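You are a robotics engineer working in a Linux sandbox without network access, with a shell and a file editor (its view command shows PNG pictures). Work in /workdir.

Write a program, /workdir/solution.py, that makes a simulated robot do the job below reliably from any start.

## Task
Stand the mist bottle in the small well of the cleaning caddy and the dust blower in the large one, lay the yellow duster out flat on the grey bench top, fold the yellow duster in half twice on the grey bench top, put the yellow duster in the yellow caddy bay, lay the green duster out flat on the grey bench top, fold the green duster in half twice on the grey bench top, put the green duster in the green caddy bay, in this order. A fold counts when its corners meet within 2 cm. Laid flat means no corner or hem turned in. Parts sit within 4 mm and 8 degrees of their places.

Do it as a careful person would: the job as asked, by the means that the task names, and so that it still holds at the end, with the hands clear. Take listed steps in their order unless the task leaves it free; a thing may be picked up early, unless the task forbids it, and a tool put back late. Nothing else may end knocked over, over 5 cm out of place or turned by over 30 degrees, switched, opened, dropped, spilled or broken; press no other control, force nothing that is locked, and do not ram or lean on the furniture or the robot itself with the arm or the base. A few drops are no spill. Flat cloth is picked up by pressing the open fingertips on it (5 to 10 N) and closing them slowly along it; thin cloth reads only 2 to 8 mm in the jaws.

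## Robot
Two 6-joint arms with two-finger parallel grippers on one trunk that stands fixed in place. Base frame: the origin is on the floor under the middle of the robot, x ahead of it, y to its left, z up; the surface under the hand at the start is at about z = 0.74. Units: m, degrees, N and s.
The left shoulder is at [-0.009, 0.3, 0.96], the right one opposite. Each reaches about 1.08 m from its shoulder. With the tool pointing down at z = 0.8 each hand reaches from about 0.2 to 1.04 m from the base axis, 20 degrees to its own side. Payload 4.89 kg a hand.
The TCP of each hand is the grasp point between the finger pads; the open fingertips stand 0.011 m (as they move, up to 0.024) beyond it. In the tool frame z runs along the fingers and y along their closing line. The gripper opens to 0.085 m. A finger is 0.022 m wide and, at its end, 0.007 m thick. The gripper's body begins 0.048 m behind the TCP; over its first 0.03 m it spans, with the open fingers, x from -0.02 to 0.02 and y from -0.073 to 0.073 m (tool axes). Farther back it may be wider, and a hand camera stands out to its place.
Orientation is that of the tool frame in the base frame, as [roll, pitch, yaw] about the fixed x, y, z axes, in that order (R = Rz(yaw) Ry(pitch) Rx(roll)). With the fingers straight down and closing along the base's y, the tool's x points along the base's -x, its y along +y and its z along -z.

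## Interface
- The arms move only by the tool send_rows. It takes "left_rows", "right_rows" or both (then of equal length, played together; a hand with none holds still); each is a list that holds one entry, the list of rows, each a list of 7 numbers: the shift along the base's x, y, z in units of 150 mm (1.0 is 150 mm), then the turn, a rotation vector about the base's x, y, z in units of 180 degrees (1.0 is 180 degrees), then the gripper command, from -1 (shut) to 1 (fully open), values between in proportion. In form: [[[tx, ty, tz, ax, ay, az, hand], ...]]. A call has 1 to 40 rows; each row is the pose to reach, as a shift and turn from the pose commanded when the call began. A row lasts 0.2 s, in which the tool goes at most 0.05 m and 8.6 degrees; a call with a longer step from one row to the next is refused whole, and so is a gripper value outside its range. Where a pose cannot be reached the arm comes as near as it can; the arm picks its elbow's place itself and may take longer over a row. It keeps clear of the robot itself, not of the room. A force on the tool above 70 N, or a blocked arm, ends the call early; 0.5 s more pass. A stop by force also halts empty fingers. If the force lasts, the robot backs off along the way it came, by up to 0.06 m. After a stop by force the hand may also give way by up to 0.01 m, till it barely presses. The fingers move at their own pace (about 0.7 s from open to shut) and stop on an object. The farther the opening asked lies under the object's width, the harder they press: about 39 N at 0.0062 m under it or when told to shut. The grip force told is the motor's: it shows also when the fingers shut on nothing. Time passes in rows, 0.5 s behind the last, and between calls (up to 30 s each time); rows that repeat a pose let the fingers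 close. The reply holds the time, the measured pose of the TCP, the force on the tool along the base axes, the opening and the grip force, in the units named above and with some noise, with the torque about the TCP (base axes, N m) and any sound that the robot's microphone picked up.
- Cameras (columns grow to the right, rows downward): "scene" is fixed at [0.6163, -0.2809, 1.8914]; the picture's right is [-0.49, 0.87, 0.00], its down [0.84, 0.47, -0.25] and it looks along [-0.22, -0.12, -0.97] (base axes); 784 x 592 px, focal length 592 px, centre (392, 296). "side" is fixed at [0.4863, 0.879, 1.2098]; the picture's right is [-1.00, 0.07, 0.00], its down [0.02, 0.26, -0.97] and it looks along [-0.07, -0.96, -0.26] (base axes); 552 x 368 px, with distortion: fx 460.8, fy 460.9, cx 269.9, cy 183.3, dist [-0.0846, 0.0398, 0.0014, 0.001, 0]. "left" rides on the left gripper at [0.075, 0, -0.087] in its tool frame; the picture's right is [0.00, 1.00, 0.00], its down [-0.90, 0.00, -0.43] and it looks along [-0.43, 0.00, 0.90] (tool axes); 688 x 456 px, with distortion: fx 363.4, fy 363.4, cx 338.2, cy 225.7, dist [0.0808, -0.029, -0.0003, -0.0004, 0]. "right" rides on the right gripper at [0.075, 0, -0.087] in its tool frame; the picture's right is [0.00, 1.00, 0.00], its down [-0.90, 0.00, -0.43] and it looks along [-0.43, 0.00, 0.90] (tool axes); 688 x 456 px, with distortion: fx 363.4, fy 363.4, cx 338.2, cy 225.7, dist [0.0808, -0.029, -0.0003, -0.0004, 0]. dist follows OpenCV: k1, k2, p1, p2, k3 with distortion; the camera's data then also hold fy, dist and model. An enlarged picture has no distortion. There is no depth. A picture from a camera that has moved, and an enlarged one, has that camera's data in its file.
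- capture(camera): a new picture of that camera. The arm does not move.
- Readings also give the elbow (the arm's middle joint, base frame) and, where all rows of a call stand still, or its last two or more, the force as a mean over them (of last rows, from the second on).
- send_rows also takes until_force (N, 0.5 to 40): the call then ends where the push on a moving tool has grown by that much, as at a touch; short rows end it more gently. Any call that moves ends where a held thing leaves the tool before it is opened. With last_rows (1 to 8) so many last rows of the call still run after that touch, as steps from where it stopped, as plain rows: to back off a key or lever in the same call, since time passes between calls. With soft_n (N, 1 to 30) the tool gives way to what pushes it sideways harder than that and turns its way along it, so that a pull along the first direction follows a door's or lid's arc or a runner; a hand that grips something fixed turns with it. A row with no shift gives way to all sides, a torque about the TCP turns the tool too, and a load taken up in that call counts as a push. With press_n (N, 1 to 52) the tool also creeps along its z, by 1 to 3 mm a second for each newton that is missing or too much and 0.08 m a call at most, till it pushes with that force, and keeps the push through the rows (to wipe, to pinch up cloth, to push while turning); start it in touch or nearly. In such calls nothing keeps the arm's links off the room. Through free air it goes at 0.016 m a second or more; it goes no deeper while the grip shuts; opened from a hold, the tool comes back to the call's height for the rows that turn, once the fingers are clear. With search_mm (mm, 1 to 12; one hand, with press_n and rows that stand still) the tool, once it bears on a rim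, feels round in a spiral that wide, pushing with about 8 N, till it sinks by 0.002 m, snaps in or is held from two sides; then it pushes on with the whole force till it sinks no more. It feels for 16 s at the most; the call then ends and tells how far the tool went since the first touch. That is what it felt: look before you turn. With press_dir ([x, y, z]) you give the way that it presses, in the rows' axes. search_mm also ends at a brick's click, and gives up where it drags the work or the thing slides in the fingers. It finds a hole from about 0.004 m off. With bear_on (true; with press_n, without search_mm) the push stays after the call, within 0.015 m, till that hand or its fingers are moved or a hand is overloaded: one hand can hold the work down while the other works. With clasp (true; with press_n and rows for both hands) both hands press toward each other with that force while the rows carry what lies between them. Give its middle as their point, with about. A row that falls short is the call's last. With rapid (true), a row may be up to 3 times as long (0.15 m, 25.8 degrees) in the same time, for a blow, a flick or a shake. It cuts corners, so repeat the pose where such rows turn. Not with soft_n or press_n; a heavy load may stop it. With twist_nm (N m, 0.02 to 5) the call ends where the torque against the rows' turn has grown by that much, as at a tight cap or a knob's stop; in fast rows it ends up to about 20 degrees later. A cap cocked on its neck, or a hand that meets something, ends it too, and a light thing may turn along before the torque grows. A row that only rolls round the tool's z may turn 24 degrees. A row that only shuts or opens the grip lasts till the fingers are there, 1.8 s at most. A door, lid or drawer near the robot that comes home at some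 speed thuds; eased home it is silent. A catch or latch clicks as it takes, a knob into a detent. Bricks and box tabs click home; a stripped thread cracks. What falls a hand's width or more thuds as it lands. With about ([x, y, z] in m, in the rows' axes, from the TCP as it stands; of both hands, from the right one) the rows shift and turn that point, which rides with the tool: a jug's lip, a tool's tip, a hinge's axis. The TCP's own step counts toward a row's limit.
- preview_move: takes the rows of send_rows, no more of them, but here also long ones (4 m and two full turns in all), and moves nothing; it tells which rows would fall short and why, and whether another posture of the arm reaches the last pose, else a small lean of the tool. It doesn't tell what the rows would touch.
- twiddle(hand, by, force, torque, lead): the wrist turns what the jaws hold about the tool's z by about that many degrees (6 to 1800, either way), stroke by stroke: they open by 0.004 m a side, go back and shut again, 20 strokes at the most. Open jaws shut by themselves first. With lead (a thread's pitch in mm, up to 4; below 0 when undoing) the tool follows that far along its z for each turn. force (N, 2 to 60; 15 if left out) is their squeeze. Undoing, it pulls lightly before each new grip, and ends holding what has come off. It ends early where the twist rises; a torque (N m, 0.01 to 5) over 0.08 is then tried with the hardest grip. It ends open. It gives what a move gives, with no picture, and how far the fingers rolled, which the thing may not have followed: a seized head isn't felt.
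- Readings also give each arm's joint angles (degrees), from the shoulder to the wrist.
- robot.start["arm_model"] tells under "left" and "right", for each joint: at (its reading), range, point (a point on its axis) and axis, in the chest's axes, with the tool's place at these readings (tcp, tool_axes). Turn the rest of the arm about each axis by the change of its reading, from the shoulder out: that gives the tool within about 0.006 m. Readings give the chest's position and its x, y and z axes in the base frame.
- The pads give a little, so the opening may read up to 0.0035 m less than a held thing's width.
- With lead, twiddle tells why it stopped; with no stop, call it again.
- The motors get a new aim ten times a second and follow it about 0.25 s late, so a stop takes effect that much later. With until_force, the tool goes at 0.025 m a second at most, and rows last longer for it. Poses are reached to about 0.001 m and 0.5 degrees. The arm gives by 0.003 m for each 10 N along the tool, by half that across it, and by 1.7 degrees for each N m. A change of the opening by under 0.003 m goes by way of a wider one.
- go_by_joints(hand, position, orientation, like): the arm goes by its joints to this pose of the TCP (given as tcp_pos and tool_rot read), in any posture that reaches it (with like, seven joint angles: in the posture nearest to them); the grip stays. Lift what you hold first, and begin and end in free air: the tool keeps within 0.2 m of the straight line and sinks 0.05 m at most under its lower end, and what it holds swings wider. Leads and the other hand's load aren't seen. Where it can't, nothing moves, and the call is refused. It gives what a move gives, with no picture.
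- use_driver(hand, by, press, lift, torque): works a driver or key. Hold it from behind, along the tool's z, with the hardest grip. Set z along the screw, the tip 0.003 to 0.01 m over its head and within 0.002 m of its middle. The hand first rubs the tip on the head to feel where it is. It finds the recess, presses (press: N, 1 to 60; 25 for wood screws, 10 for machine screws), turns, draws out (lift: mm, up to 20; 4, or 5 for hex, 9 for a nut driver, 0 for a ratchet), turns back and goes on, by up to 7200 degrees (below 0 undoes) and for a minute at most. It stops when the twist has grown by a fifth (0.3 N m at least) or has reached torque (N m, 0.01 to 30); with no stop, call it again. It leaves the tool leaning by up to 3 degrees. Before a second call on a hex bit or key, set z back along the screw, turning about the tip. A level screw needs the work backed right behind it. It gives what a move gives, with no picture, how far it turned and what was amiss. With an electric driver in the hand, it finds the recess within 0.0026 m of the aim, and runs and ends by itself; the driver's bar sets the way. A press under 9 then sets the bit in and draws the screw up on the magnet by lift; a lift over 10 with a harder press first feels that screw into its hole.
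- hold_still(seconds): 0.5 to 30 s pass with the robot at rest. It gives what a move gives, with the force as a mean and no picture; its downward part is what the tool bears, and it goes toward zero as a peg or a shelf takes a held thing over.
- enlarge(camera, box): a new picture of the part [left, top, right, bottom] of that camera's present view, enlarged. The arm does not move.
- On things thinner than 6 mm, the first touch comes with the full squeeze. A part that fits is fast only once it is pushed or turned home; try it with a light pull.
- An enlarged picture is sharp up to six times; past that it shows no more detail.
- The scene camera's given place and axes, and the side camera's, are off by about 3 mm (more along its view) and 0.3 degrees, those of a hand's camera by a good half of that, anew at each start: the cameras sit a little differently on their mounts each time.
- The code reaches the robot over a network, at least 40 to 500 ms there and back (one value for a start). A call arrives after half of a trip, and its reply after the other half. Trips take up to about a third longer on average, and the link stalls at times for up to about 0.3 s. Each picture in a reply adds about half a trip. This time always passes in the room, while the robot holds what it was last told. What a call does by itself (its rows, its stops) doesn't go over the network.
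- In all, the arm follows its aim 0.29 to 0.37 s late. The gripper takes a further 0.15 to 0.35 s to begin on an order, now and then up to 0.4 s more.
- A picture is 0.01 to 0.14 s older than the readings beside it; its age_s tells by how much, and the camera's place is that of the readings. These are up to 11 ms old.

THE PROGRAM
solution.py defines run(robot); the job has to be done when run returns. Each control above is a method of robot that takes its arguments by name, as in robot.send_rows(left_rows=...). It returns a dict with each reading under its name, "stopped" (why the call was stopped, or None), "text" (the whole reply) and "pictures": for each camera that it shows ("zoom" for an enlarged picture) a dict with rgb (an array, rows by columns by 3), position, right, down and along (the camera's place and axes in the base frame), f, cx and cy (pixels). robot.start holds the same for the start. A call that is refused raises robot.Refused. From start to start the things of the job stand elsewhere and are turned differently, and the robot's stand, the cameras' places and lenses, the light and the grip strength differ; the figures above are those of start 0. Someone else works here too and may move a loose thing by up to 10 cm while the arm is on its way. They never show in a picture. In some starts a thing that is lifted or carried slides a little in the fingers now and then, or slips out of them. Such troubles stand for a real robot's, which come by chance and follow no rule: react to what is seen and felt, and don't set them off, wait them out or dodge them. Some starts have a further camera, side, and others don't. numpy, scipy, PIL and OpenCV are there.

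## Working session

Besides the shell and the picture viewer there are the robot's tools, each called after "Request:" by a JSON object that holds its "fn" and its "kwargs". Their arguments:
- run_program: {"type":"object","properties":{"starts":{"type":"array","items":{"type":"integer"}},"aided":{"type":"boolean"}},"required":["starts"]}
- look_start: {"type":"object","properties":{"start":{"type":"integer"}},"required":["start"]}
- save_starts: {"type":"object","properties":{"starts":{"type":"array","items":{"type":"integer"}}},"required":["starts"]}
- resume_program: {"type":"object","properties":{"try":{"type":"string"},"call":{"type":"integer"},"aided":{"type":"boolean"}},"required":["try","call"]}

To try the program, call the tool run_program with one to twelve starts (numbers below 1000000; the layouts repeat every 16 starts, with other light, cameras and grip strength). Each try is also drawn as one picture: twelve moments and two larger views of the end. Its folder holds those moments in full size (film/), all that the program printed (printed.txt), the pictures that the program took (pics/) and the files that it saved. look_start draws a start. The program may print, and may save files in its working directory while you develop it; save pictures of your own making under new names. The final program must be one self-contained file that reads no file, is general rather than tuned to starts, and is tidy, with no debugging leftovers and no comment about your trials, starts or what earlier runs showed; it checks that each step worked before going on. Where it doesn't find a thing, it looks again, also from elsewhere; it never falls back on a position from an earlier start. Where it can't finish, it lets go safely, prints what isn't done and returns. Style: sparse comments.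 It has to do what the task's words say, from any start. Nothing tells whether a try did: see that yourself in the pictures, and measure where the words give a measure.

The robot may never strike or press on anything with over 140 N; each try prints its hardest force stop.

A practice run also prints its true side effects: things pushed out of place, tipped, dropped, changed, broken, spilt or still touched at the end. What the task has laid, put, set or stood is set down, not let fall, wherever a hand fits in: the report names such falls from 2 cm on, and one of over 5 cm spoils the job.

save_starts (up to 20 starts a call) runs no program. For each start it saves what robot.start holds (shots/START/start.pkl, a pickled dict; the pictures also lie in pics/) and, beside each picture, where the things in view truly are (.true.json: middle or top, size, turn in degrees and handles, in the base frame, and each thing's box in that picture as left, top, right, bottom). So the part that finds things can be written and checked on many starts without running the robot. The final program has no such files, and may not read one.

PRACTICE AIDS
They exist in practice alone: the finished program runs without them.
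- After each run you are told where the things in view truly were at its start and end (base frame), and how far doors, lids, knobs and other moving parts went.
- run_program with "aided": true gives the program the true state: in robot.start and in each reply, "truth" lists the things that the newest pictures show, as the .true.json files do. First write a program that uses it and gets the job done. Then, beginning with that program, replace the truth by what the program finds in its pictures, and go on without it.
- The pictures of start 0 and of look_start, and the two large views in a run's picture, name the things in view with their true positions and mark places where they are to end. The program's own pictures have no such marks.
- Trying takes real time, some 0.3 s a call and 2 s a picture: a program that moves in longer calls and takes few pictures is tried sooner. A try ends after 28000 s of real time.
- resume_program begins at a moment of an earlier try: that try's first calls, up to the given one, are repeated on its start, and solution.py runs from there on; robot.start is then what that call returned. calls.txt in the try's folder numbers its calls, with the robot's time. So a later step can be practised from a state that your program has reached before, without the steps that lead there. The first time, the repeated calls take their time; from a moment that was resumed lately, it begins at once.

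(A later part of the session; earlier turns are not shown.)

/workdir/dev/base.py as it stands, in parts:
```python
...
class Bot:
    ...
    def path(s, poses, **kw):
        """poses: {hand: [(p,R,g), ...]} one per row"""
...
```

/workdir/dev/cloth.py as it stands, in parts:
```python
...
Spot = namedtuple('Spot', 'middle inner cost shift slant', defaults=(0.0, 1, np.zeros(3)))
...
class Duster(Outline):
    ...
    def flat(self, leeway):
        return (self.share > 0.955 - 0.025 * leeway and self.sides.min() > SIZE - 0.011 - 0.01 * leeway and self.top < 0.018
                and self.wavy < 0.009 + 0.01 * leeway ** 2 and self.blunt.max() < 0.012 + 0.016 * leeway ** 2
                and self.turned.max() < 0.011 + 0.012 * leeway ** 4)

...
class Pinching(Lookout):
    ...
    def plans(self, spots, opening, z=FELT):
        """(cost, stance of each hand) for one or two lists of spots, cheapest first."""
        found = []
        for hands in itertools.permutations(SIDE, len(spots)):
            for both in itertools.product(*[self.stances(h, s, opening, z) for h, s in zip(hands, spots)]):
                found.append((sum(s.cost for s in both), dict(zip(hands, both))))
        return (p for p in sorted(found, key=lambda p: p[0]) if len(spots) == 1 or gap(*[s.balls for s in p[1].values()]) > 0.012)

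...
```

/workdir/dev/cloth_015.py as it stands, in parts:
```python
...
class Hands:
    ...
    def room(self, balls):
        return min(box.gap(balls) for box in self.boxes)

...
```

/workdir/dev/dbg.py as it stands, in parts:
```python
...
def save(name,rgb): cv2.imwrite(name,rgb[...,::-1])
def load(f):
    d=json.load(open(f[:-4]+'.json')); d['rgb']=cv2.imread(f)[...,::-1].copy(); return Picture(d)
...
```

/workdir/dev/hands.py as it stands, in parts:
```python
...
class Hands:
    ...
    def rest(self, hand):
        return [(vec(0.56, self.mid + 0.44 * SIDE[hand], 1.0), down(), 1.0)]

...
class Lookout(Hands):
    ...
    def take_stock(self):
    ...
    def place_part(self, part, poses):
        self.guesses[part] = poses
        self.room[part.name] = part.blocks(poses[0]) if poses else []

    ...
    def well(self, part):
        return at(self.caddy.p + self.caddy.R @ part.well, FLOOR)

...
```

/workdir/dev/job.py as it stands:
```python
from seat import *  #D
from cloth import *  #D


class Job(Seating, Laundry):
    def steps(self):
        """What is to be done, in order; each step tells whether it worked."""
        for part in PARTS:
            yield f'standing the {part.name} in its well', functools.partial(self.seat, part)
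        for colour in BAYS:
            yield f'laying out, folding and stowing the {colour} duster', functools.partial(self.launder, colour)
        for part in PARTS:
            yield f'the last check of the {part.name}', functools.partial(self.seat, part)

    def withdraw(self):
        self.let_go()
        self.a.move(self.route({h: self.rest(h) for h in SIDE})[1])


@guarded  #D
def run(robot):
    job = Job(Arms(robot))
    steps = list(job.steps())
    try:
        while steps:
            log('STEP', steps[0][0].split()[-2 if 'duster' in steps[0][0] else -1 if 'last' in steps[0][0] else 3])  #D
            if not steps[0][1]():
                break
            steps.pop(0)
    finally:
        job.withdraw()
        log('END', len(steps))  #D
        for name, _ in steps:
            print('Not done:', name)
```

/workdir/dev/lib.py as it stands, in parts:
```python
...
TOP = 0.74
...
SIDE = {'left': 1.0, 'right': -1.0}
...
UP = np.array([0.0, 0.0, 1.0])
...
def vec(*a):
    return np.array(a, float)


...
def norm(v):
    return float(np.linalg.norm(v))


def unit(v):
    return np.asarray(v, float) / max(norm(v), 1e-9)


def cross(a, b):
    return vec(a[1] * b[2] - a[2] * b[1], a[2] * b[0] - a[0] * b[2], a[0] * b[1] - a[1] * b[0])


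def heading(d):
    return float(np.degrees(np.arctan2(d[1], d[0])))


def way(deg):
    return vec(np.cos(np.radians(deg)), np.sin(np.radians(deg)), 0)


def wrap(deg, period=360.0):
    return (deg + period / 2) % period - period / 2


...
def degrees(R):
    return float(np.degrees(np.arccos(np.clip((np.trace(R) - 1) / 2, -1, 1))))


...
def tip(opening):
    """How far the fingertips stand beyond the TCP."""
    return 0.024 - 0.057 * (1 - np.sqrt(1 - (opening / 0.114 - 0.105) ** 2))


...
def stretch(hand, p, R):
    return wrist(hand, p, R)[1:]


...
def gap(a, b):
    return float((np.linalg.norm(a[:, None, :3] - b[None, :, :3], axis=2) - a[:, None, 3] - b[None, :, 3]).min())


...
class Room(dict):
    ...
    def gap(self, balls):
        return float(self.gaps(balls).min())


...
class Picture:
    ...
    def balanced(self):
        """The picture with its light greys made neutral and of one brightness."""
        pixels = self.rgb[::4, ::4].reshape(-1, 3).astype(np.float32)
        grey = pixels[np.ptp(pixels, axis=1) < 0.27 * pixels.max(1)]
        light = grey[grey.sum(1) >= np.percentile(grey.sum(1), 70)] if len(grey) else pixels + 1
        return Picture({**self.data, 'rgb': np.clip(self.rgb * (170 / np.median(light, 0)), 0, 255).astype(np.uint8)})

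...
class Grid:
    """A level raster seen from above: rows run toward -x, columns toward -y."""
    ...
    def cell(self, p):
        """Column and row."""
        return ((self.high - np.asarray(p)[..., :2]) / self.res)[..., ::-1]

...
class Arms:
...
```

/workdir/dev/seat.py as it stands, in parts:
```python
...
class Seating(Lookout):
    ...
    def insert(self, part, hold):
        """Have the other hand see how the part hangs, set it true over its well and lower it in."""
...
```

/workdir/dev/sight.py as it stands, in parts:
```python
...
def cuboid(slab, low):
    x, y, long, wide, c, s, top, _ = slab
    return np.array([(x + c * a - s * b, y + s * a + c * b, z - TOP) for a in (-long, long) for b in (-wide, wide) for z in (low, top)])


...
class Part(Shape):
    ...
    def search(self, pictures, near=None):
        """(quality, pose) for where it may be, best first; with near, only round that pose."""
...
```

```bash
cd /workdir; cat > /tmp/feas.py <<'E'
import sys,os,pickle,glob,json; sys.path.insert(0,'/workdir/dev'); os.chdir('/tmp')
from job import *
import dbg,hands,cloth,sight
for m in (hands,cloth,sight): m.log=lambda *a:0
def world(L):
    st=pickle.load(open(f'/workdir/shots/{L}/start.pkl','rb'))
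    class R: start=st
    w=Job(Arms(R)); S=[Picture(d).balanced() for d in pickle.load(open(f'/workdir/dev/data/O{L}.pkl','rb'))]
    f=f'/tmp/w{L}.pkl'
    if os.path.exists(f): w.__dict__.update(pickle.load(open(f,'rb')))
    else:
        w.overview=lambda:S; w.take_stock(); del w.overview
        for part in PARTS: w.place_part(part,[Pose(w.well(part),np.eye(3))])
        pickle.dump({k:getattr(w,k) for k in('room','caddy','near','wall','mid')},open(f,'wb'))
    w.a.now=dict(st)
    for h in SIDE: w.a.now[h+'_tcp_pos']=w.rest(h)[0][0]; w.a.now[h+'_tool_rot']=[180,0,180]
    return w
if __name__=='__main__':
  for L in (0,3,5):
    w=world(L); print('layout',L,round(w.near,3),round(w.wall,3),round(w.mid,3),w.caddy.p.round(3))
    for ang in (180,165,150,135,120,-165,-150,-135,-120,0,-30,30):
        u=way(ang); half=0.145*abs(u[1])+0.0725*abs(u[0]); c=vec(w.near+0.02+half,w.mid,0)
        spine,hems=c+u*0.06,c-u*0.052; across=cross(u,UP)
        for name,sl in (('slant',(0.13,0.01)),):
            spots=[[Spot(p,across,0,0,s)] for p,s in ((spine,-u*sl[0]),(hems,u*sl[1]))]
            got=list(itertools.islice(w.plans(spots,0.045),2))
            print(' ',ang,name,[(round(k,2),{h:(round(wrap(s.yaw)),s.lean,'S' if norm(s.middle-spine)<1e-6 else 'H') for h,s in p.items()},round(gap(*[s.balls for s in p.values()]),3)) for k,p in got])
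E
time python3 /tmp/feas.py
```

```text
layout 0 0.681 1.032 0.0 [ 0.486 -0.157  0.74 ]
  180 slant [(0.67, {'left': (0, 32, 'S'), 'right': (0, -8, 'H')}, 0.02), (0.67, {'right': (0, 32, 'S'), 'left': (0, -8, 'H')}, 0.02)]
  165 slant []
  150 slant []
  135 slant []
  120 slant [(1.27, {'left': (-60, 32, 'S'), 'right': (-60, -8, 'H')}, 0.02), (1.3, {'left': (-60, 16, 'S'), 'right': (120, 8, 'H')}, 0.024)]
  -165 slant []
  -150 slant []
  -135 slant []
  -120 slant [(1.27, {'right': (60, 32, 'S'), 'left': (60, -8, 'H')}, 0.02), (1.3, {'right': (60, 16, 'S'), 'left': (-120, 8, 'H')}, 0.024)]
  0 slant []
  -30 slant []
  30 slant []
layout 3 0.682 1.04 -0.049 [ 0.487 -0.206  0.74 ]
  180 slant [(0.67, {'left': (0, 32, 'S'), 'right': (0, -8, 'H')}, 0.02), (0.8, {'left': (0, 40, 'S'), 'right': (0, -8, 'H')}, 0.037)]
  165 slant [(0.82, {'left': (-15, 32, 'S'), 'right': (-15, -8, 'H')}, 0.02)]
  150 slant []
  135 slant [(1.12, {'left': (-45, 32, 'S'), 'right': (-45, -8, 'H')}, 0.02), (1.3, {'left': (-45, 16, 'S'), 'right': (135, 8, 'H')}, 0.024)]
  120 slant [(1.27, {'left': (-60, 24, 'S'), 'right': (-60, -16, 'H')}, 0.023), (1.3, {'left': (-60, 16, 'S'), 'right': (120, 8, 'H')}, 0.024)]
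  -165 slant []
  -150 slant []
  -135 slant []
  -120 slant []
  0 slant [(0.67, {'right': (0, -8, 'S'), 'left': (0, 32, 'H')}, 0.02), (0.8, {'right': (0, -8, 'S'), 'left': (0, 40, 'H')}, 0.037)]
  -30 slant []
  30 slant []
layout 5 0.681 1.038 0.0 [ 0.486 -0.154  0.74 ]
  180 slant [(0.67, {'left': (0, 32, 'S'), 'right': (0, -8, 'H')}, 0.02), (0.67, {'right': (0, 32, 'S'), 'left': (0, -8, 'H')}, 0.02)]
  165 slant []
  150 slant []
  135 slant []
  120 slant []
  -165 slant []
  -150 slant []
  -135 slant []
  -120 slant []
  0 slant []
  -30 slant []
  30 slant []
real	0m22.322s
user	0m22.377s
sys	0m2.489s
```

```bash
cd /workdir; cat > /tmp/pp.py <<'E'
import glob,re,cv2,numpy as np,sys
ims=[]
for d in sorted(glob.glob('/workdir/runs/028_start*')):
    L=open(d+'/log.txt').read().split('\n'); n=0; s=d.split('start')[1]
    for i,l in enumerate(L):
        if ' look L' in l: n=int(l.split()[2][1:])
        if ' FOLD 2' in l:
            f=f'{d}/P{n:02d}.png'; im=cv2.imread(f)
            if im is None: continue
            c=next((m for m in L[i:i+9] if 'CATCH' in m),None)
            if not c: continue
            pr=[m for m in L[i:i+6] if 'pressed left' in m][0]
            im=cv2.resize(im[::-1,::-1][:,120:568],(280,285),interpolation=cv2.INTER_AREA)
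            cv2.putText(im,f"{s}:{n} "+' '.join(l.split()[3:6])+f" w{float(c.split()[2])*1000:.1f}",(2,14),0,0.45,(0,0,255),1); ims.append(im)
            hung=[re.search(r'w=(\S+)',m).group(1) for m in L[i:i+16] if 'hung left' in m or 'laid left' in m]
            print(s,n,l.split()[3:],c.split()[2:],pr.split()[3:5],hung)
c=7; ims+=[ims[0]*0]*(-len(ims)%c); cv2.imwrite('/tmp/m.png',np.vstack([np.hstack(ims[i:i+c]) for i in range(0,len(ims),c)]))
E
python3 /tmp/pp.py
```

```text
256 11 ['0.042', '0.015', '7', '0'] ['0.0034', '0.0024'] ['[0.8453,', '0.0426,'] []
256 12 ['0.032', '0.021', '9', '0.006'] ['0.0031', '0.0021'] ['[0.8458,', '0.0351,'] []
256 13 ['0.055', '0.021', '9', '0.006'] ['0.0046', '0.0036'] ['[0.8462,', '0.0338,'] []
256 14 ['0.042', '0.021', '7', '0.02'] ['0.0036', '0.0027'] ['[0.8435,', '0.0358,'] []
256 15 ['0.042', '0.015', '9', '0.006'] ['0.0026', '0.0029'] ['[0.8367,', '0.039,'] ['0.0026', '0.0026']
258 9 ['0.042', '0.021', '7', '0.006'] ['0.0037', '0.003'] ['[0.7974,', '0.0448,'] []
258 10 ['0.042', '0.015', '7', '0.006'] ['0.005', '0.0042'] ['[0.8007,', '0.044,'] []
258 11 ['0.042', '0.021', '12', '0.006'] ['0.0038', '0.0033'] ['[0.8021,', '0.0418,'] []
258 12 ['0.042', '0.015', '7', '0'] ['0.0048', '0.0033'] ['[0.8047,', '0.0418,'] []
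258 13 ['0.042', '0.015', '9', '0.006'] ['0.0043', '0.0034'] ['[0.8042,', '0.0433,'] ['0.0043', '0.0043', '0.0055']
259 7 ['0.042', '0.021', '12', '0.006'] ['0.0033', '0.0029'] ['[0.8466,', '-0.0104,'] []
259 8 ['0.042', '0.015', '7', '0'] ['0.0033', '0.0034'] ['[0.841,', '-0.0046,'] []
259 9 ['0.032', '0.021', '9', '0.006'] ['0.0021', '0.0029'] ['[0.8402,', '-0.0095,'] []
259 10 ['0.055', '0.021', '9', '0.006'] ['0.0033', '0.0033'] ['[0.8402,', '-0.0101,'] []
259 11 ['0.042', '0.021', '9', '0.006'] ['0.0036', '0.0027'] ['[0.8361,', '-0.0109,'] ['0.0036', '0.0036', '0.0048']
265 14 ['0.042', '0.021', '7', '0.006'] ['0.0042', '0.0031'] ['[0.8559,', '0.0377,'] []
265 15 ['0.042', '0.015', '7', '0.006'] ['0.0039', '0.0035'] ['[0.857,', '0.0489,'] []
265 16 ['0.042', '0.021', '12', '0.006'] ['0.0025', '0.009'] ['[0.8534,', '0.0391,'] []
265 18 ['0.042', '0.015', '7', '0'] ['0.002', '0.0033'] ['[0.8502,', '0.0471,'] []
265 19 ['0.042', '0.021', '9', '0.006'] ['0.0026', '0.0032'] ['[0.8483,', '0.0432,'] ['0.0026', '0.0026']
269 8 ['0.042', '0.015', '7', '0.006'] ['0.0092', '0.0031'] ['[0.8399,', '-0.0125,'] []
269 9 ['0.042', '0.021', '12', '0.006'] ['0.0103', '0.0039'] ['[0.8401,', '-0.0171,'] []
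269 10 ['0.042', '0.015', '7', '0'] ['0.0036', '0.003'] ['[0.8322,', '-0.017,'] []
269 11 ['0.032', '0.021', '9', '0.006'] ['0.0036', '0.0036'] ['[0.8357,', '-0.0207,'] []
269 12 ['0.042', '0.021', '9', '0.006'] ['0.0103', '0.004'] ['[0.8376,', '-0.0201,'] ['0.0103', '0.0103', '0.0036']
272 7 ['0.042', '0.015', '9', '0.006'] ['0.0026', '0.0029'] ['[0.8467,', '0.05,'] ['0.0026', '0.0026']
272 16 ['0.042', '0.021', '9', '0.006'] ['0.0034', '0.0036'] ['[0.849,', '0.0272,'] ['0.0034', '0.0034', '0.0034']
275 12 ['0.042', '0.015', '9', '0.006'] ['0.0027', '0.0031'] ['[0.8555,', '-0.0145,'] ['0.0027', '0.0027', '0.0062']
276 8 ['0.042', '0.015', '9', '0.006'] ['0.0036', '0.0023'] ['[0.8389,', '0.0407,'] ['0.0036', '0.0036', '0.0032']
284 12 ['0.042', '0.015', '9', '0.006'] ['0.0027', '0.0029'] ['[0.791,', '0.0496,'] ['0.0027', '0.0027', '0.0071']
285 13 ['0.042', '0.021', '9', '0.006'] ['0.0057', '0.0026'] ['[0.844,', '-0.0053,'] ['0.0057', '0.0036']
308 8 ['0.042', '0.015', '9', '0.006'] ['0.0023', '0.0024'] ['[0.87,', '0.0486,'] ['0.0023', '0.0023']
308 18 ['0.042', '0.021', '9', '0.006'] ['0.0048', '0.0031'] ['[0.8453,', '0.04,'] ['0.0048', '0.0048', '0.0068']
317 12 ['0.042', '0.021', '9', '0.006'] ['0.0035', '0.0024'] ['[0.8548,', '-0.0064,'] ['0.0035', '0.0035', '0.0052']
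```

View /tmp/m.png

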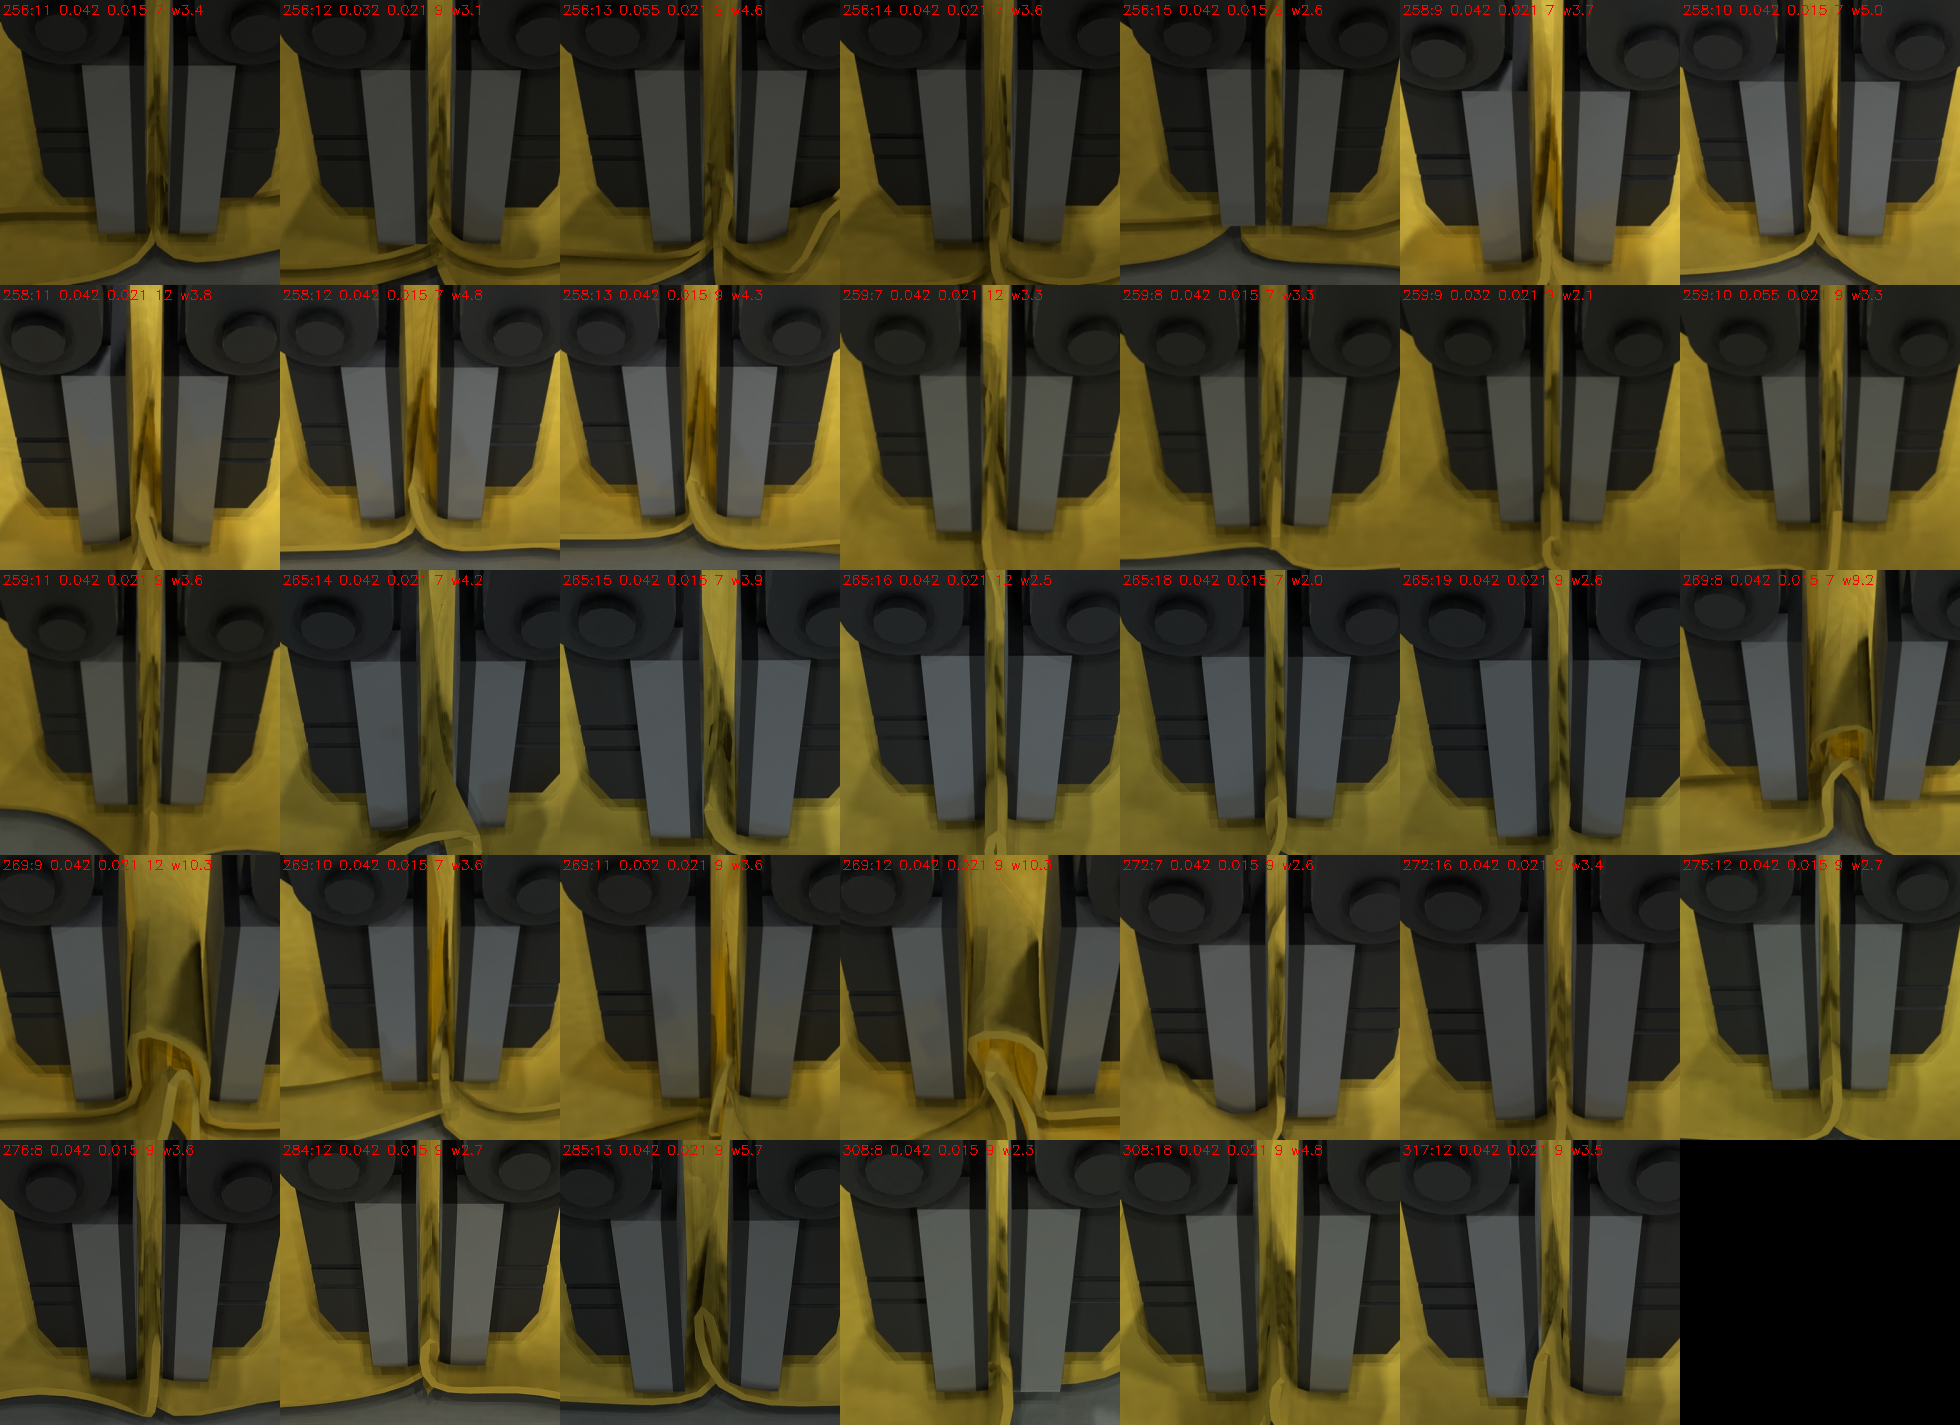

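```bash
cd /workdir; cat > /tmp/pz.py <<'E'
import sys,glob,re; sys.path.insert(0,'/workdir/dev')
from lib import *
def parse(m):
    g=re.findall(r'\[([-\d., e]+)\]',m[m.index(']')+1:]); p,e,F=[np.array(eval(x)) for x in g[:3]]; w=float(re.search(r'w=(\S+)',m).group(1))
    R=Rot.from_euler('xyz',e,degrees=True).as_matrix(); low=(p+R[:,2]*tip(w))[2]-0.011*abs(R[2,0])-TOP
    return f'{low*1000:5.1f}mm F{F[2]:5.1f} ln{np.degrees(np.arcsin(R[2,0])):4.0f} w{w*1000:4.1f}'
for d in sorted(glob.glob('/workdir/runs/028_start*')):
    L=open(d+'/log.txt').read().split('\n'); s=d.split('start')[1]
    for i,l in enumerate(L):
        if ' FOLD ' in l or ' STOW' in l:
            ms=[m for m in L[i+1:i+8] if 'pressed' in m or 'pinched' in m][:2 if 'STOW' in l else 4]
            print(s,l.split()[1][0]+l.split()[2][:1],' | '.join(m.split()[2][0]+parse(m) for m in sorted(ms,key=lambda m:m.split()[2])))
E
python3 /tmp/pz.py
```

```text
256 F1 l  1.3mm F  4.4 ln   8 w40.9 | l  1.4mm F  1.9 ln   8 w 2.2 | r  1.7mm F  3.8 ln  -0 w41.0 | r  1.8mm F  2.1 ln   0 w 2.6
256 F2 l  1.5mm F  6.3 ln  -8 w42.0 | l  2.2mm F  1.6 ln  -8 w 3.4 | r  1.3mm F  7.0 ln  -8 w42.1 | r  1.7mm F  7.0 ln  -8 w 2.4
256 F2 l  2.2mm F  5.1 ln -16 w33.1 | l  2.6mm F 10.3 ln -16 w 3.1 | r  1.2mm F  4.7 ln  24 w32.4 | r  1.4mm F  1.2 ln  25 w 2.1
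256 F2 l  2.0mm F  7.6 ln -16 w55.5 | l  2.3mm F  9.8 ln -16 w 4.6 | r  0.5mm F  6.3 ln  24 w47.3 | r  1.2mm F  0.6 ln  24 w 3.6
256 F2 l  2.4mm F  5.4 ln -16 w42.4 | l  2.8mm F  8.0 ln -16 w 3.6 | r  0.8mm F  5.8 ln  24 w42.5 | r  0.9mm F  1.7 ln  24 w 2.7
256 F2 l  2.4mm F  4.2 ln  -8 w42.8 | l  3.3mm F  0.8 ln  -8 w 2.6 | r  1.3mm F  7.0 ln  24 w43.0 | r  1.4mm F  0.7 ln  24 w 2.9
258 F1 l  1.6mm F  8.0 ln  -0 w40.4 | l  1.8mm F  2.7 ln  -0 w 2.3 | r  1.5mm F  8.8 ln  -0 w40.7 | r  2.2mm F  2.5 ln  -0 w 2.4
258 F2 l  2.1mm F  4.8 ln -24 w42.7 | l  2.6mm F  2.3 ln -24 w 3.7 | r  1.5mm F  6.6 ln  16 w42.5 | r  1.8mm F  5.5 ln  16 w 3.0
258 F2 l  2.1mm F  7.6 ln  -8 w42.9 | l  2.7mm F  2.7 ln  -8 w 5.0 | r  1.4mm F  6.0 ln  24 w42.4 | r  1.8mm F  0.5 ln  24 w 4.2
258 F2 l  2.2mm F  7.6 ln -24 w42.4 | l  2.8mm F  0.6 ln -24 w 3.8 | r  1.4mm F  9.7 ln  16 w42.1 | r  2.3mm F  0.9 ln  16 w 3.3
258 F2 l  2.4mm F  6.8 ln  -8 w42.4 | l  2.3mm F  8.5 ln  -8 w 4.8 | r  1.3mm F  6.0 ln  24 w42.7 | r  2.0mm F  0.6 ln  24 w 3.3
258 F2 l  2.4mm F  8.2 ln  -8 w43.1 | l  2.2mm F  8.1 ln  -8 w 4.3 | r  1.2mm F  8.4 ln  24 w42.9 | r  1.2mm F  9.3 ln  24 w 3.4
258 S{ l  2.6mm F  5.7 ln   0 w66.1 | l  4.6mm F  1.2 ln   0 w 5.5
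258 F1 l  1.6mm F  7.6 ln   0 w41.1 | l  2.0mm F  2.1 ln   0 w 2.4 | r  1.6mm F  9.4 ln   0 w40.5 | r  3.1mm F  2.9 ln   0 w 2.5
259 F1 l  1.2mm F  3.6 ln  -8 w40.0 | l  1.6mm F  9.5 ln  -8 w 2.6 | r  1.6mm F  4.3 ln  -0 w40.4 | r  1.5mm F  8.0 ln  -0 w 2.4
259 F2 l  1.9mm F  6.7 ln  -8 w42.3 | l  2.2mm F 13.0 ln  -8 w 3.3 | r  1.2mm F  6.6 ln  24 w42.8 | r  2.0mm F  1.4 ln  24 w 2.9
259 F2 l  1.7mm F  5.8 ln  -8 w42.3 | l  1.6mm F  7.6 ln  -8 w 3.3 | r  1.1mm F  5.8 ln  -8 w41.9 | r  1.5mm F  7.4 ln  -8 w 3.4
259 F2 l  1.6mm F  9.0 ln  -8 w32.5 | l  1.6mm F  9.4 ln  -8 w 2.1 | r  1.4mm F  7.2 ln  24 w31.9 | r  1.8mm F  1.5 ln  24 w 2.9
259 F2 l  1.6mm F  4.8 ln  -8 w55.8 | l  1.5mm F  9.0 ln  -8 w 3.3 | r  1.6mm F  4.0 ln  24 w55.6 | r  1.6mm F 10.2 ln  24 w 3.3
259 F2 l  1.7mm F  8.9 ln  -8 w41.8 | l  1.8mm F  2.0 ln  -8 w 3.6 | r  1.2mm F  8.3 ln  24 w42.2 | r  1.4mm F 10.3 ln  24 w 2.7
259 S{ l  2.3mm F  5.9 ln  -0 w65.7 | l  4.5mm F  1.4 ln  -0 w 4.8
259 F1 l  1.4mm F  3.9 ln   8 w40.7 | l  1.4mm F 11.0 ln   8 w 2.4 | r  1.4mm F  6.0 ln   0 w40.2 | r  2.0mm F  8.5 ln   0 w 2.4
265 F1 l  1.8mm F  8.9 ln  -0 w41.1 | l  1.8mm F  8.7 ln   0 w 2.4 | r  1.9mm F  9.1 ln   0 w40.5 | r  1.8mm F 10.5 ln   0 w 2.5
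265 F2 l  1.8mm F  6.4 ln -16 w42.4 | l  2.1mm F  6.7 ln -16 w 4.2 | r  1.3mm F  6.0 ln  24 w42.5 | r  1.9mm F  0.6 ln  24 w 3.1
265 F2 l  1.9mm F  5.6 ln -16 w42.4 | l  1.9mm F  1.7 ln -16 w 3.9 | r  1.5mm F  5.5 ln -16 w42.4 | r  1.6mm F  8.2 ln -16 w 3.5
265 F2 l  1.9mm F 12.8 ln  -8 w42.8 | l  1.8mm F  2.0 ln  -8 w 2.5 | r  1.2mm F 12.0 ln -16 w42.6 | r  1.5mm F 12.8 ln -16 w 9.0
265 F2 l  1.7mm F  7.7 ln  -8 w42.2 | l  1.7mm F  7.6 ln  -8 w 2.0 | r  1.6mm F  6.1 ln  -8 w41.8 | r  1.6mm F  7.5 ln  -8 w 3.3
265 F2 l  1.3mm F  6.0 ln -16 w41.9 | l  1.8mm F  1.5 ln -16 w 2.6 | r  0.8mm F  8.5 ln  16 w43.1 | r  1.5mm F  1.0 ln  16 w 3.2
269 F1 l  1.4mm F  8.2 ln  -8 w41.2 | l  1.7mm F  8.9 ln  -8 w 2.4 | r  1.5mm F  9.4 ln   0 w40.6 | r  2.3mm F  0.7 ln   0 w 2.5
269 F2 l  2.0mm F  5.2 ln  -8 w42.7 | l  1.9mm F  6.7 ln  -8 w 9.2 | r  1.6mm F  5.4 ln  24 w43.1 | r  2.0mm F  9.6 ln  24 w 3.1
269 F2 l  1.8mm F  7.7 ln -16 w41.9 | l  2.0mm F 12.7 ln -16 w10.3 | r  1.1mm F  8.4 ln  -8 w42.7 | r  1.5mm F 11.3 ln  -7 w 3.9
269 F2 l  2.5mm F  6.0 ln  -8 w43.1 | l  2.7mm F  2.4 ln  -8 w 3.6 | r  1.2mm F  5.9 ln  24 w42.8 | r  1.3mm F  2.3 ln  24 w 3.0
269 F2 l  2.2mm F  3.6 ln -16 w32.3 | l  3.3mm F  1.0 ln -16 w 3.6 | r  1.2mm F  4.0 ln  -8 w31.8 | r  1.5mm F  8.8 ln  -8 w 3.6
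269 F2 l  2.1mm F  8.1 ln -16 w42.6 | l  2.2mm F  9.2 ln -16 w10.3 | r  1.4mm F  8.7 ln  -8 w42.5 | r  1.3mm F 10.3 ln  -8 w 4.0
269 S{ l  2.6mm F  5.9 ln  -0 w65.5 | l  3.1mm F  9.6 ln   0 w 3.6
272 F1 l  1.6mm F  7.9 ln  -0 w40.6 | l  2.1mm F  1.6 ln  -0 w 2.0 | r  1.4mm F  9.6 ln  -0 w40.8 | r  1.9mm F  9.8 ln   0 w 2.4
272 F2 l  1.6mm F  8.8 ln -16 w42.8 | l  1.9mm F 10.2 ln -16 w 2.6 | r  1.0mm F  8.4 ln  24 w42.8 | r  0.6mm F  9.3 ln  24 w 2.9
272 F1 l  1.6mm F  9.5 ln   0 w41.3 | l  1.6mm F  9.3 ln  -0 w 2.4 | r  1.6mm F  8.0 ln   0 w40.7 | r  1.6mm F  7.4 ln   0 w 2.3
272 F2 l  2.1mm F  8.2 ln -16 w43.0 | l  2.5mm F  2.0 ln -16 w 3.4 | r  1.0mm F  8.3 ln  24 w42.6 | r  1.1mm F 10.8 ln  24 w 3.6
272 S{ l  2.1mm F  6.1 ln   0 w66.7 | l  4.4mm F  1.4 ln  -0 w 3.4
275 F1 l  1.4mm F  9.0 ln   8 w41.2 | l  1.9mm F  0.2 ln   8 w 2.6 | r  1.7mm F  8.1 ln   0 w41.0 | r  2.2mm F  0.7 ln  -0 w 2.5
275 F2 l  2.3mm F  4.7 ln  -8 w42.1 | l  3.2mm F  0.9 ln  -8 w 2.7 | r  1.6mm F  5.6 ln  24 w42.4 | r  1.7mm F  0.3 ln  24 w 3.1
275 S{ l  2.5mm F  4.8 ln  -0 w66.4 | l  4.7mm F  1.3 ln   0 w 6.2
276 F1 l  1.5mm F  8.5 ln  -0 w40.2 | l  2.0mm F  9.2 ln  -0 w 2.2 | r  1.7mm F  9.3 ln   0 w40.7 | r  2.1mm F  2.0 ln  -0 w 2.4
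276 F2 l  1.8mm F  8.2 ln  -8 w42.7 | l  2.0mm F 10.1 ln  -8 w 3.6 | r  1.4mm F  7.4 ln  24 w42.5 | r  1.8mm F  0.7 ln  24 w 2.3
276 S{ l  2.5mm F  5.4 ln  -0 w66.6 | l  4.3mm F  0.7 ln  -0 w 3.2
284 F1 l  1.7mm F  5.5 ln  -0 w40.5 | l  2.2mm F  1.1 ln   0 w 2.5 | r  1.7mm F  4.4 ln   0 w40.2 | r  1.6mm F  9.3 ln  -0 w 2.4
284 F2 l  1.6mm F  8.8 ln  -8 w42.0 | l  2.6mm F  2.1 ln  -8 w 2.7 | r  1.4mm F  6.6 ln  24 w42.4 | r  1.6mm F  2.2 ln  24 w 2.9
284 S{ l  2.2mm F  5.3 ln   0 w66.6 | l  2.9mm F  9.9 ln   0 w 8.0
285 F1 l  1.3mm F  9.4 ln   8 w40.0 | l  1.0mm F  8.7 ln   8 w 2.3 | r  1.5mm F  8.2 ln   0 w39.8 | r  1.9mm F  8.5 ln  -0 w 2.4
285 F2 l  1.8mm F  4.9 ln -16 w42.4 | l  1.2mm F  2.4 ln -16 w 5.7 | r  1.7mm F  4.8 ln  -8 w42.7 | r  2.0mm F  2.3 ln  -8 w 2.6
308 F1 l  1.7mm F  8.0 ln  -0 w41.0 | l  2.0mm F  1.7 ln   0 w 2.5 | r  1.7mm F  9.7 ln  -0 w40.6 | r  1.8mm F  8.2 ln   0 w 2.2
308 F2 l  1.6mm F  4.0 ln  -8 w42.5 | l  2.2mm F  2.3 ln  -8 w 2.3 | r  2.0mm F  5.8 ln -16 w42.7 | r  2.7mm F  2.6 ln -16 w 2.4
308 F1 l  1.6mm F  4.7 ln   0 w40.4 | l  2.0mm F  2.0 ln   0 w 2.4 | r  1.5mm F  5.3 ln  -0 w40.3 | r  1.7mm F  9.2 ln  -0 w 2.4
308 F2 l  2.1mm F  4.7 ln -16 w42.7 | l  2.2mm F  2.4 ln -16 w 4.8 | r  1.6mm F  4.4 ln  24 w42.7 | r  1.9mm F  0.5 ln  24 w 3.1
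308 S{ l  2.2mm F  5.5 ln   0 w66.1 | l  4.2mm F  1.1 ln   0 w 7.3
317 F1 l  1.4mm F  3.8 ln  -8 w40.5 | l  1.4mm F  7.8 ln  -8 w 2.3 | r  1.7mm F  5.2 ln   0 w40.3 | r  1.9mm F  9.9 ln   0 w 2.2
317 F2 l  1.7mm F  8.4 ln -16 w42.6 | l  3.5mm F  0.9 ln -16 w 3.5 | r  1.7mm F  8.6 ln  -8 w41.9 | r  3.3mm F  2.4 ln  -8 w 2.4
317 S{ l  2.3mm F  5.8 ln   0 w65.6 | l  4.3mm F  1.2 ln   0 w 5.2
```

```bash
cd /workdir; cat > /tmp/pl.py <<'E'
import sys,glob,re; sys.path.insert(0,'/workdir/dev')
from lib import *
def parse(m):
    g=re.findall(r'\[([-\d., e]+)\]',m[m.index(']')+1:]); p,e,F=[np.array(eval(x)) for x in g[:3]]
    R=Rot.from_euler('xyz',e,degrees=True).as_matrix(); return p+R[:,2]*tip(0),R,F,stretch(m.split()[2],p,R)[0]
for d in sorted(glob.glob('/workdir/runs/028_start*')):
    L=open(d+'/log.txt').read().split('\n'); s=d.split('start')[1]
    for i,l in enumerate(L):
        if ' FOLD 1' in l:
            out=[s,[m for m in L[i:i+12] if 'tauten' in m][0].split()[2:]]
            for key in('hung','laid'):
                q={h:parse([m for m in L[i+1:i+13] if f'{key} {h}' in m][0]) for h in SIDE}; dv=q['left'][0]-q['right'][0]
                out.append(f"{key} hd{heading(dv):.1f} d{norm(dv)*1000:.0f} z{(q['left'][0][2]-TOP)*1000:.0f}/{(q['right'][0][2]-TOP)*1000:.0f} pull{(q['right'][2]-q['left'][2])@unit(dv)/2:.1f}")
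            out.append(f"span{q['left'][3]:.3f} tilt {[round(np.degrees(np.arcsin(-q[h][1][:,2]@way(-71)))) for h in SIDE]} lean {[round(np.degrees(np.arcsin(q[h][1][:,2]@way(19)))) for h in SIDE]}")
            print(*out)
E
python3 /tmp/pl.py
```

```text
256 ['0.01317', '1.903'] hung hd90.6 d275 z150/149 pull1.9 laid hd18.9 d273 z14/12 pull5.4 span0.789 tilt [-16, 20] lean [50, 0]
258 ['0.01461', '1.997'] hung hd85.3 d273 z150/149 pull2.0 laid hd19.6 d273 z13/13 pull2.8 span0.787 tilt [-8, 20] lean [28, 0]
258 ['0.003804', '1.903'] hung hd89.6 d268 z149/148 pull1.9 laid hd18.7 d266 z12/13 pull0.9 span0.786 tilt [-8, 20] lean [28, 0]
259 ['0.008707', '1.201'] hung hd86.5 d271 z149/150 pull1.2 laid hd19.3 d270 z14/12 pull3.3 span0.802 tilt [-25, 20] lean [35, 0]
259 ['0.003066', '1.848'] hung hd89.0 d265 z149/150 pull1.8 laid hd18.8 d264 z13/13 pull5.2 span0.806 tilt [-23, 20] lean [33, 0]
265 ['0.01062', '1.329'] hung hd84.4 d269 z150/150 pull1.3 laid hd18.5 d269 z14/13 pull3.1 span0.788 tilt [-18, 20] lean [42, 0]
269 ['0.00613', '2.283'] hung hd97.6 d264 z149/149 pull2.3 laid hd19.5 d265 z14/13 pull2.6 span0.804 tilt [-24, 20] lean [33, 0]
272 ['0.005758', '1.85'] hung hd90.1 d269 z149/150 pull1.8 laid hd18.8 d266 z13/13 pull2.5 span0.785 tilt [-19, 20] lean [42, 0]
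272 ['0.01119', '1.396'] hung hd92.6 d270 z150/149 pull1.4 laid hd19.8 d269 z13/13 pull4.2 span0.784 tilt [-19, 20] lean [42, 0]
275 ['0.007122', '2.2'] hung hd89.9 d273 z149/150 pull2.2 laid hd18.9 d272 z13/11 pull3.4 span0.806 tilt [-24, 20] lean [35, 0]
276 ['0.00628', '1.224'] hung hd102.4 d266 z150/150 pull1.2 laid hd18.1 d264 z16/13 pull2.1 span0.784 tilt [-18, 20] lean [42, 0]
284 ['0.006705', '1.637'] hung hd88.5 d266 z150/150 pull1.6 laid hd18.8 d264 z14/11 pull1.6 span0.790 tilt [-6, 20] lean [26, 0]
285 ['0.00877', '1.65'] hung hd86.8 d271 z151/149 pull1.6 laid hd18.6 d270 z16/12 pull4.4 span0.805 tilt [-23, 20] lean [33, 0]
308 ['0.005911', '2.051'] hung hd90.7 d270 z149/150 pull2.1 laid hd18.9 d268 z13/12 pull3.4 span0.785 tilt [-18, 20] lean [42, 0]
308 ['0.006345', '1.503'] hung hd92.0 d268 z149/150 pull1.5 laid hd18.8 d267 z13/12 pull3.3 span0.784 tilt [-18, 20] lean [42, 0]
317 ['0.00773', '1.174'] hung hd93.1 d263 z150/149 pull1.2 laid hd18.9 d261 z13/14 pull2.7 span0.805 tilt [-23, 20] lean [33, 0]
```

```bash
cd /workdir; cat > /tmp/lay.py <<'E'
import sys; sys.path.insert(0,'/tmp')
from feas import *
ims=[]
for L in range(16):
    w=world(L); g=Grid((0.15,-0.95),(1.1,0.6),0.0035); st=pickle.load(open(f'/workdir/shots/{L}/start.pkl','rb'))
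    S=[Picture(d).balanced() for d in pickle.load(open(f'/workdir/dev/data/O{L}.pkl','rb'))]
    fl=np.array([p.flat(g,TOP+0.01) for p in S]).astype(float); ok=fl.max(3)>45; im=((fl*ok[...,None]).sum(0)/np.maximum(1,ok.sum(0))[...,None]).astype(np.uint8)
    for k in('basket','tub'):
        for b in w.room.get(k,[]): cv2.polylines(im,[cv2.convexHull(g.cell(cuboid(b,TOP)).astype(np.int32))],True,(255,0,0))
    for x in np.arange(0.2,1.1,0.1):
        for y in np.arange(-0.9,0.6,0.1): cv2.circle(im,tuple(map(int,g.cell(vec(x,y)))),2 if abs(y)<1e-6 else 1,(255,0,255),-1)
    for s in(1,-1): cv2.circle(im,tuple(map(int,g.cell(vec(0.06,0.42*s)))),int(0.91/g.res),(0,160,0))
    cv2.putText(im,f'{L} n{w.near:.2f} w{w.wall:.2f} m{w.mid:.2f}',(3,14),0,0.5,(255,0,0),1); ims.append(im)
save('/tmp/m.png',np.vstack([np.hstack(ims[i:i+4]) for i in range(0,16,4)]))
E
time python3 /tmp/lay.py
```

```text
real	1m33.056s
user	1m36.740s
sys	0m6.940s
```

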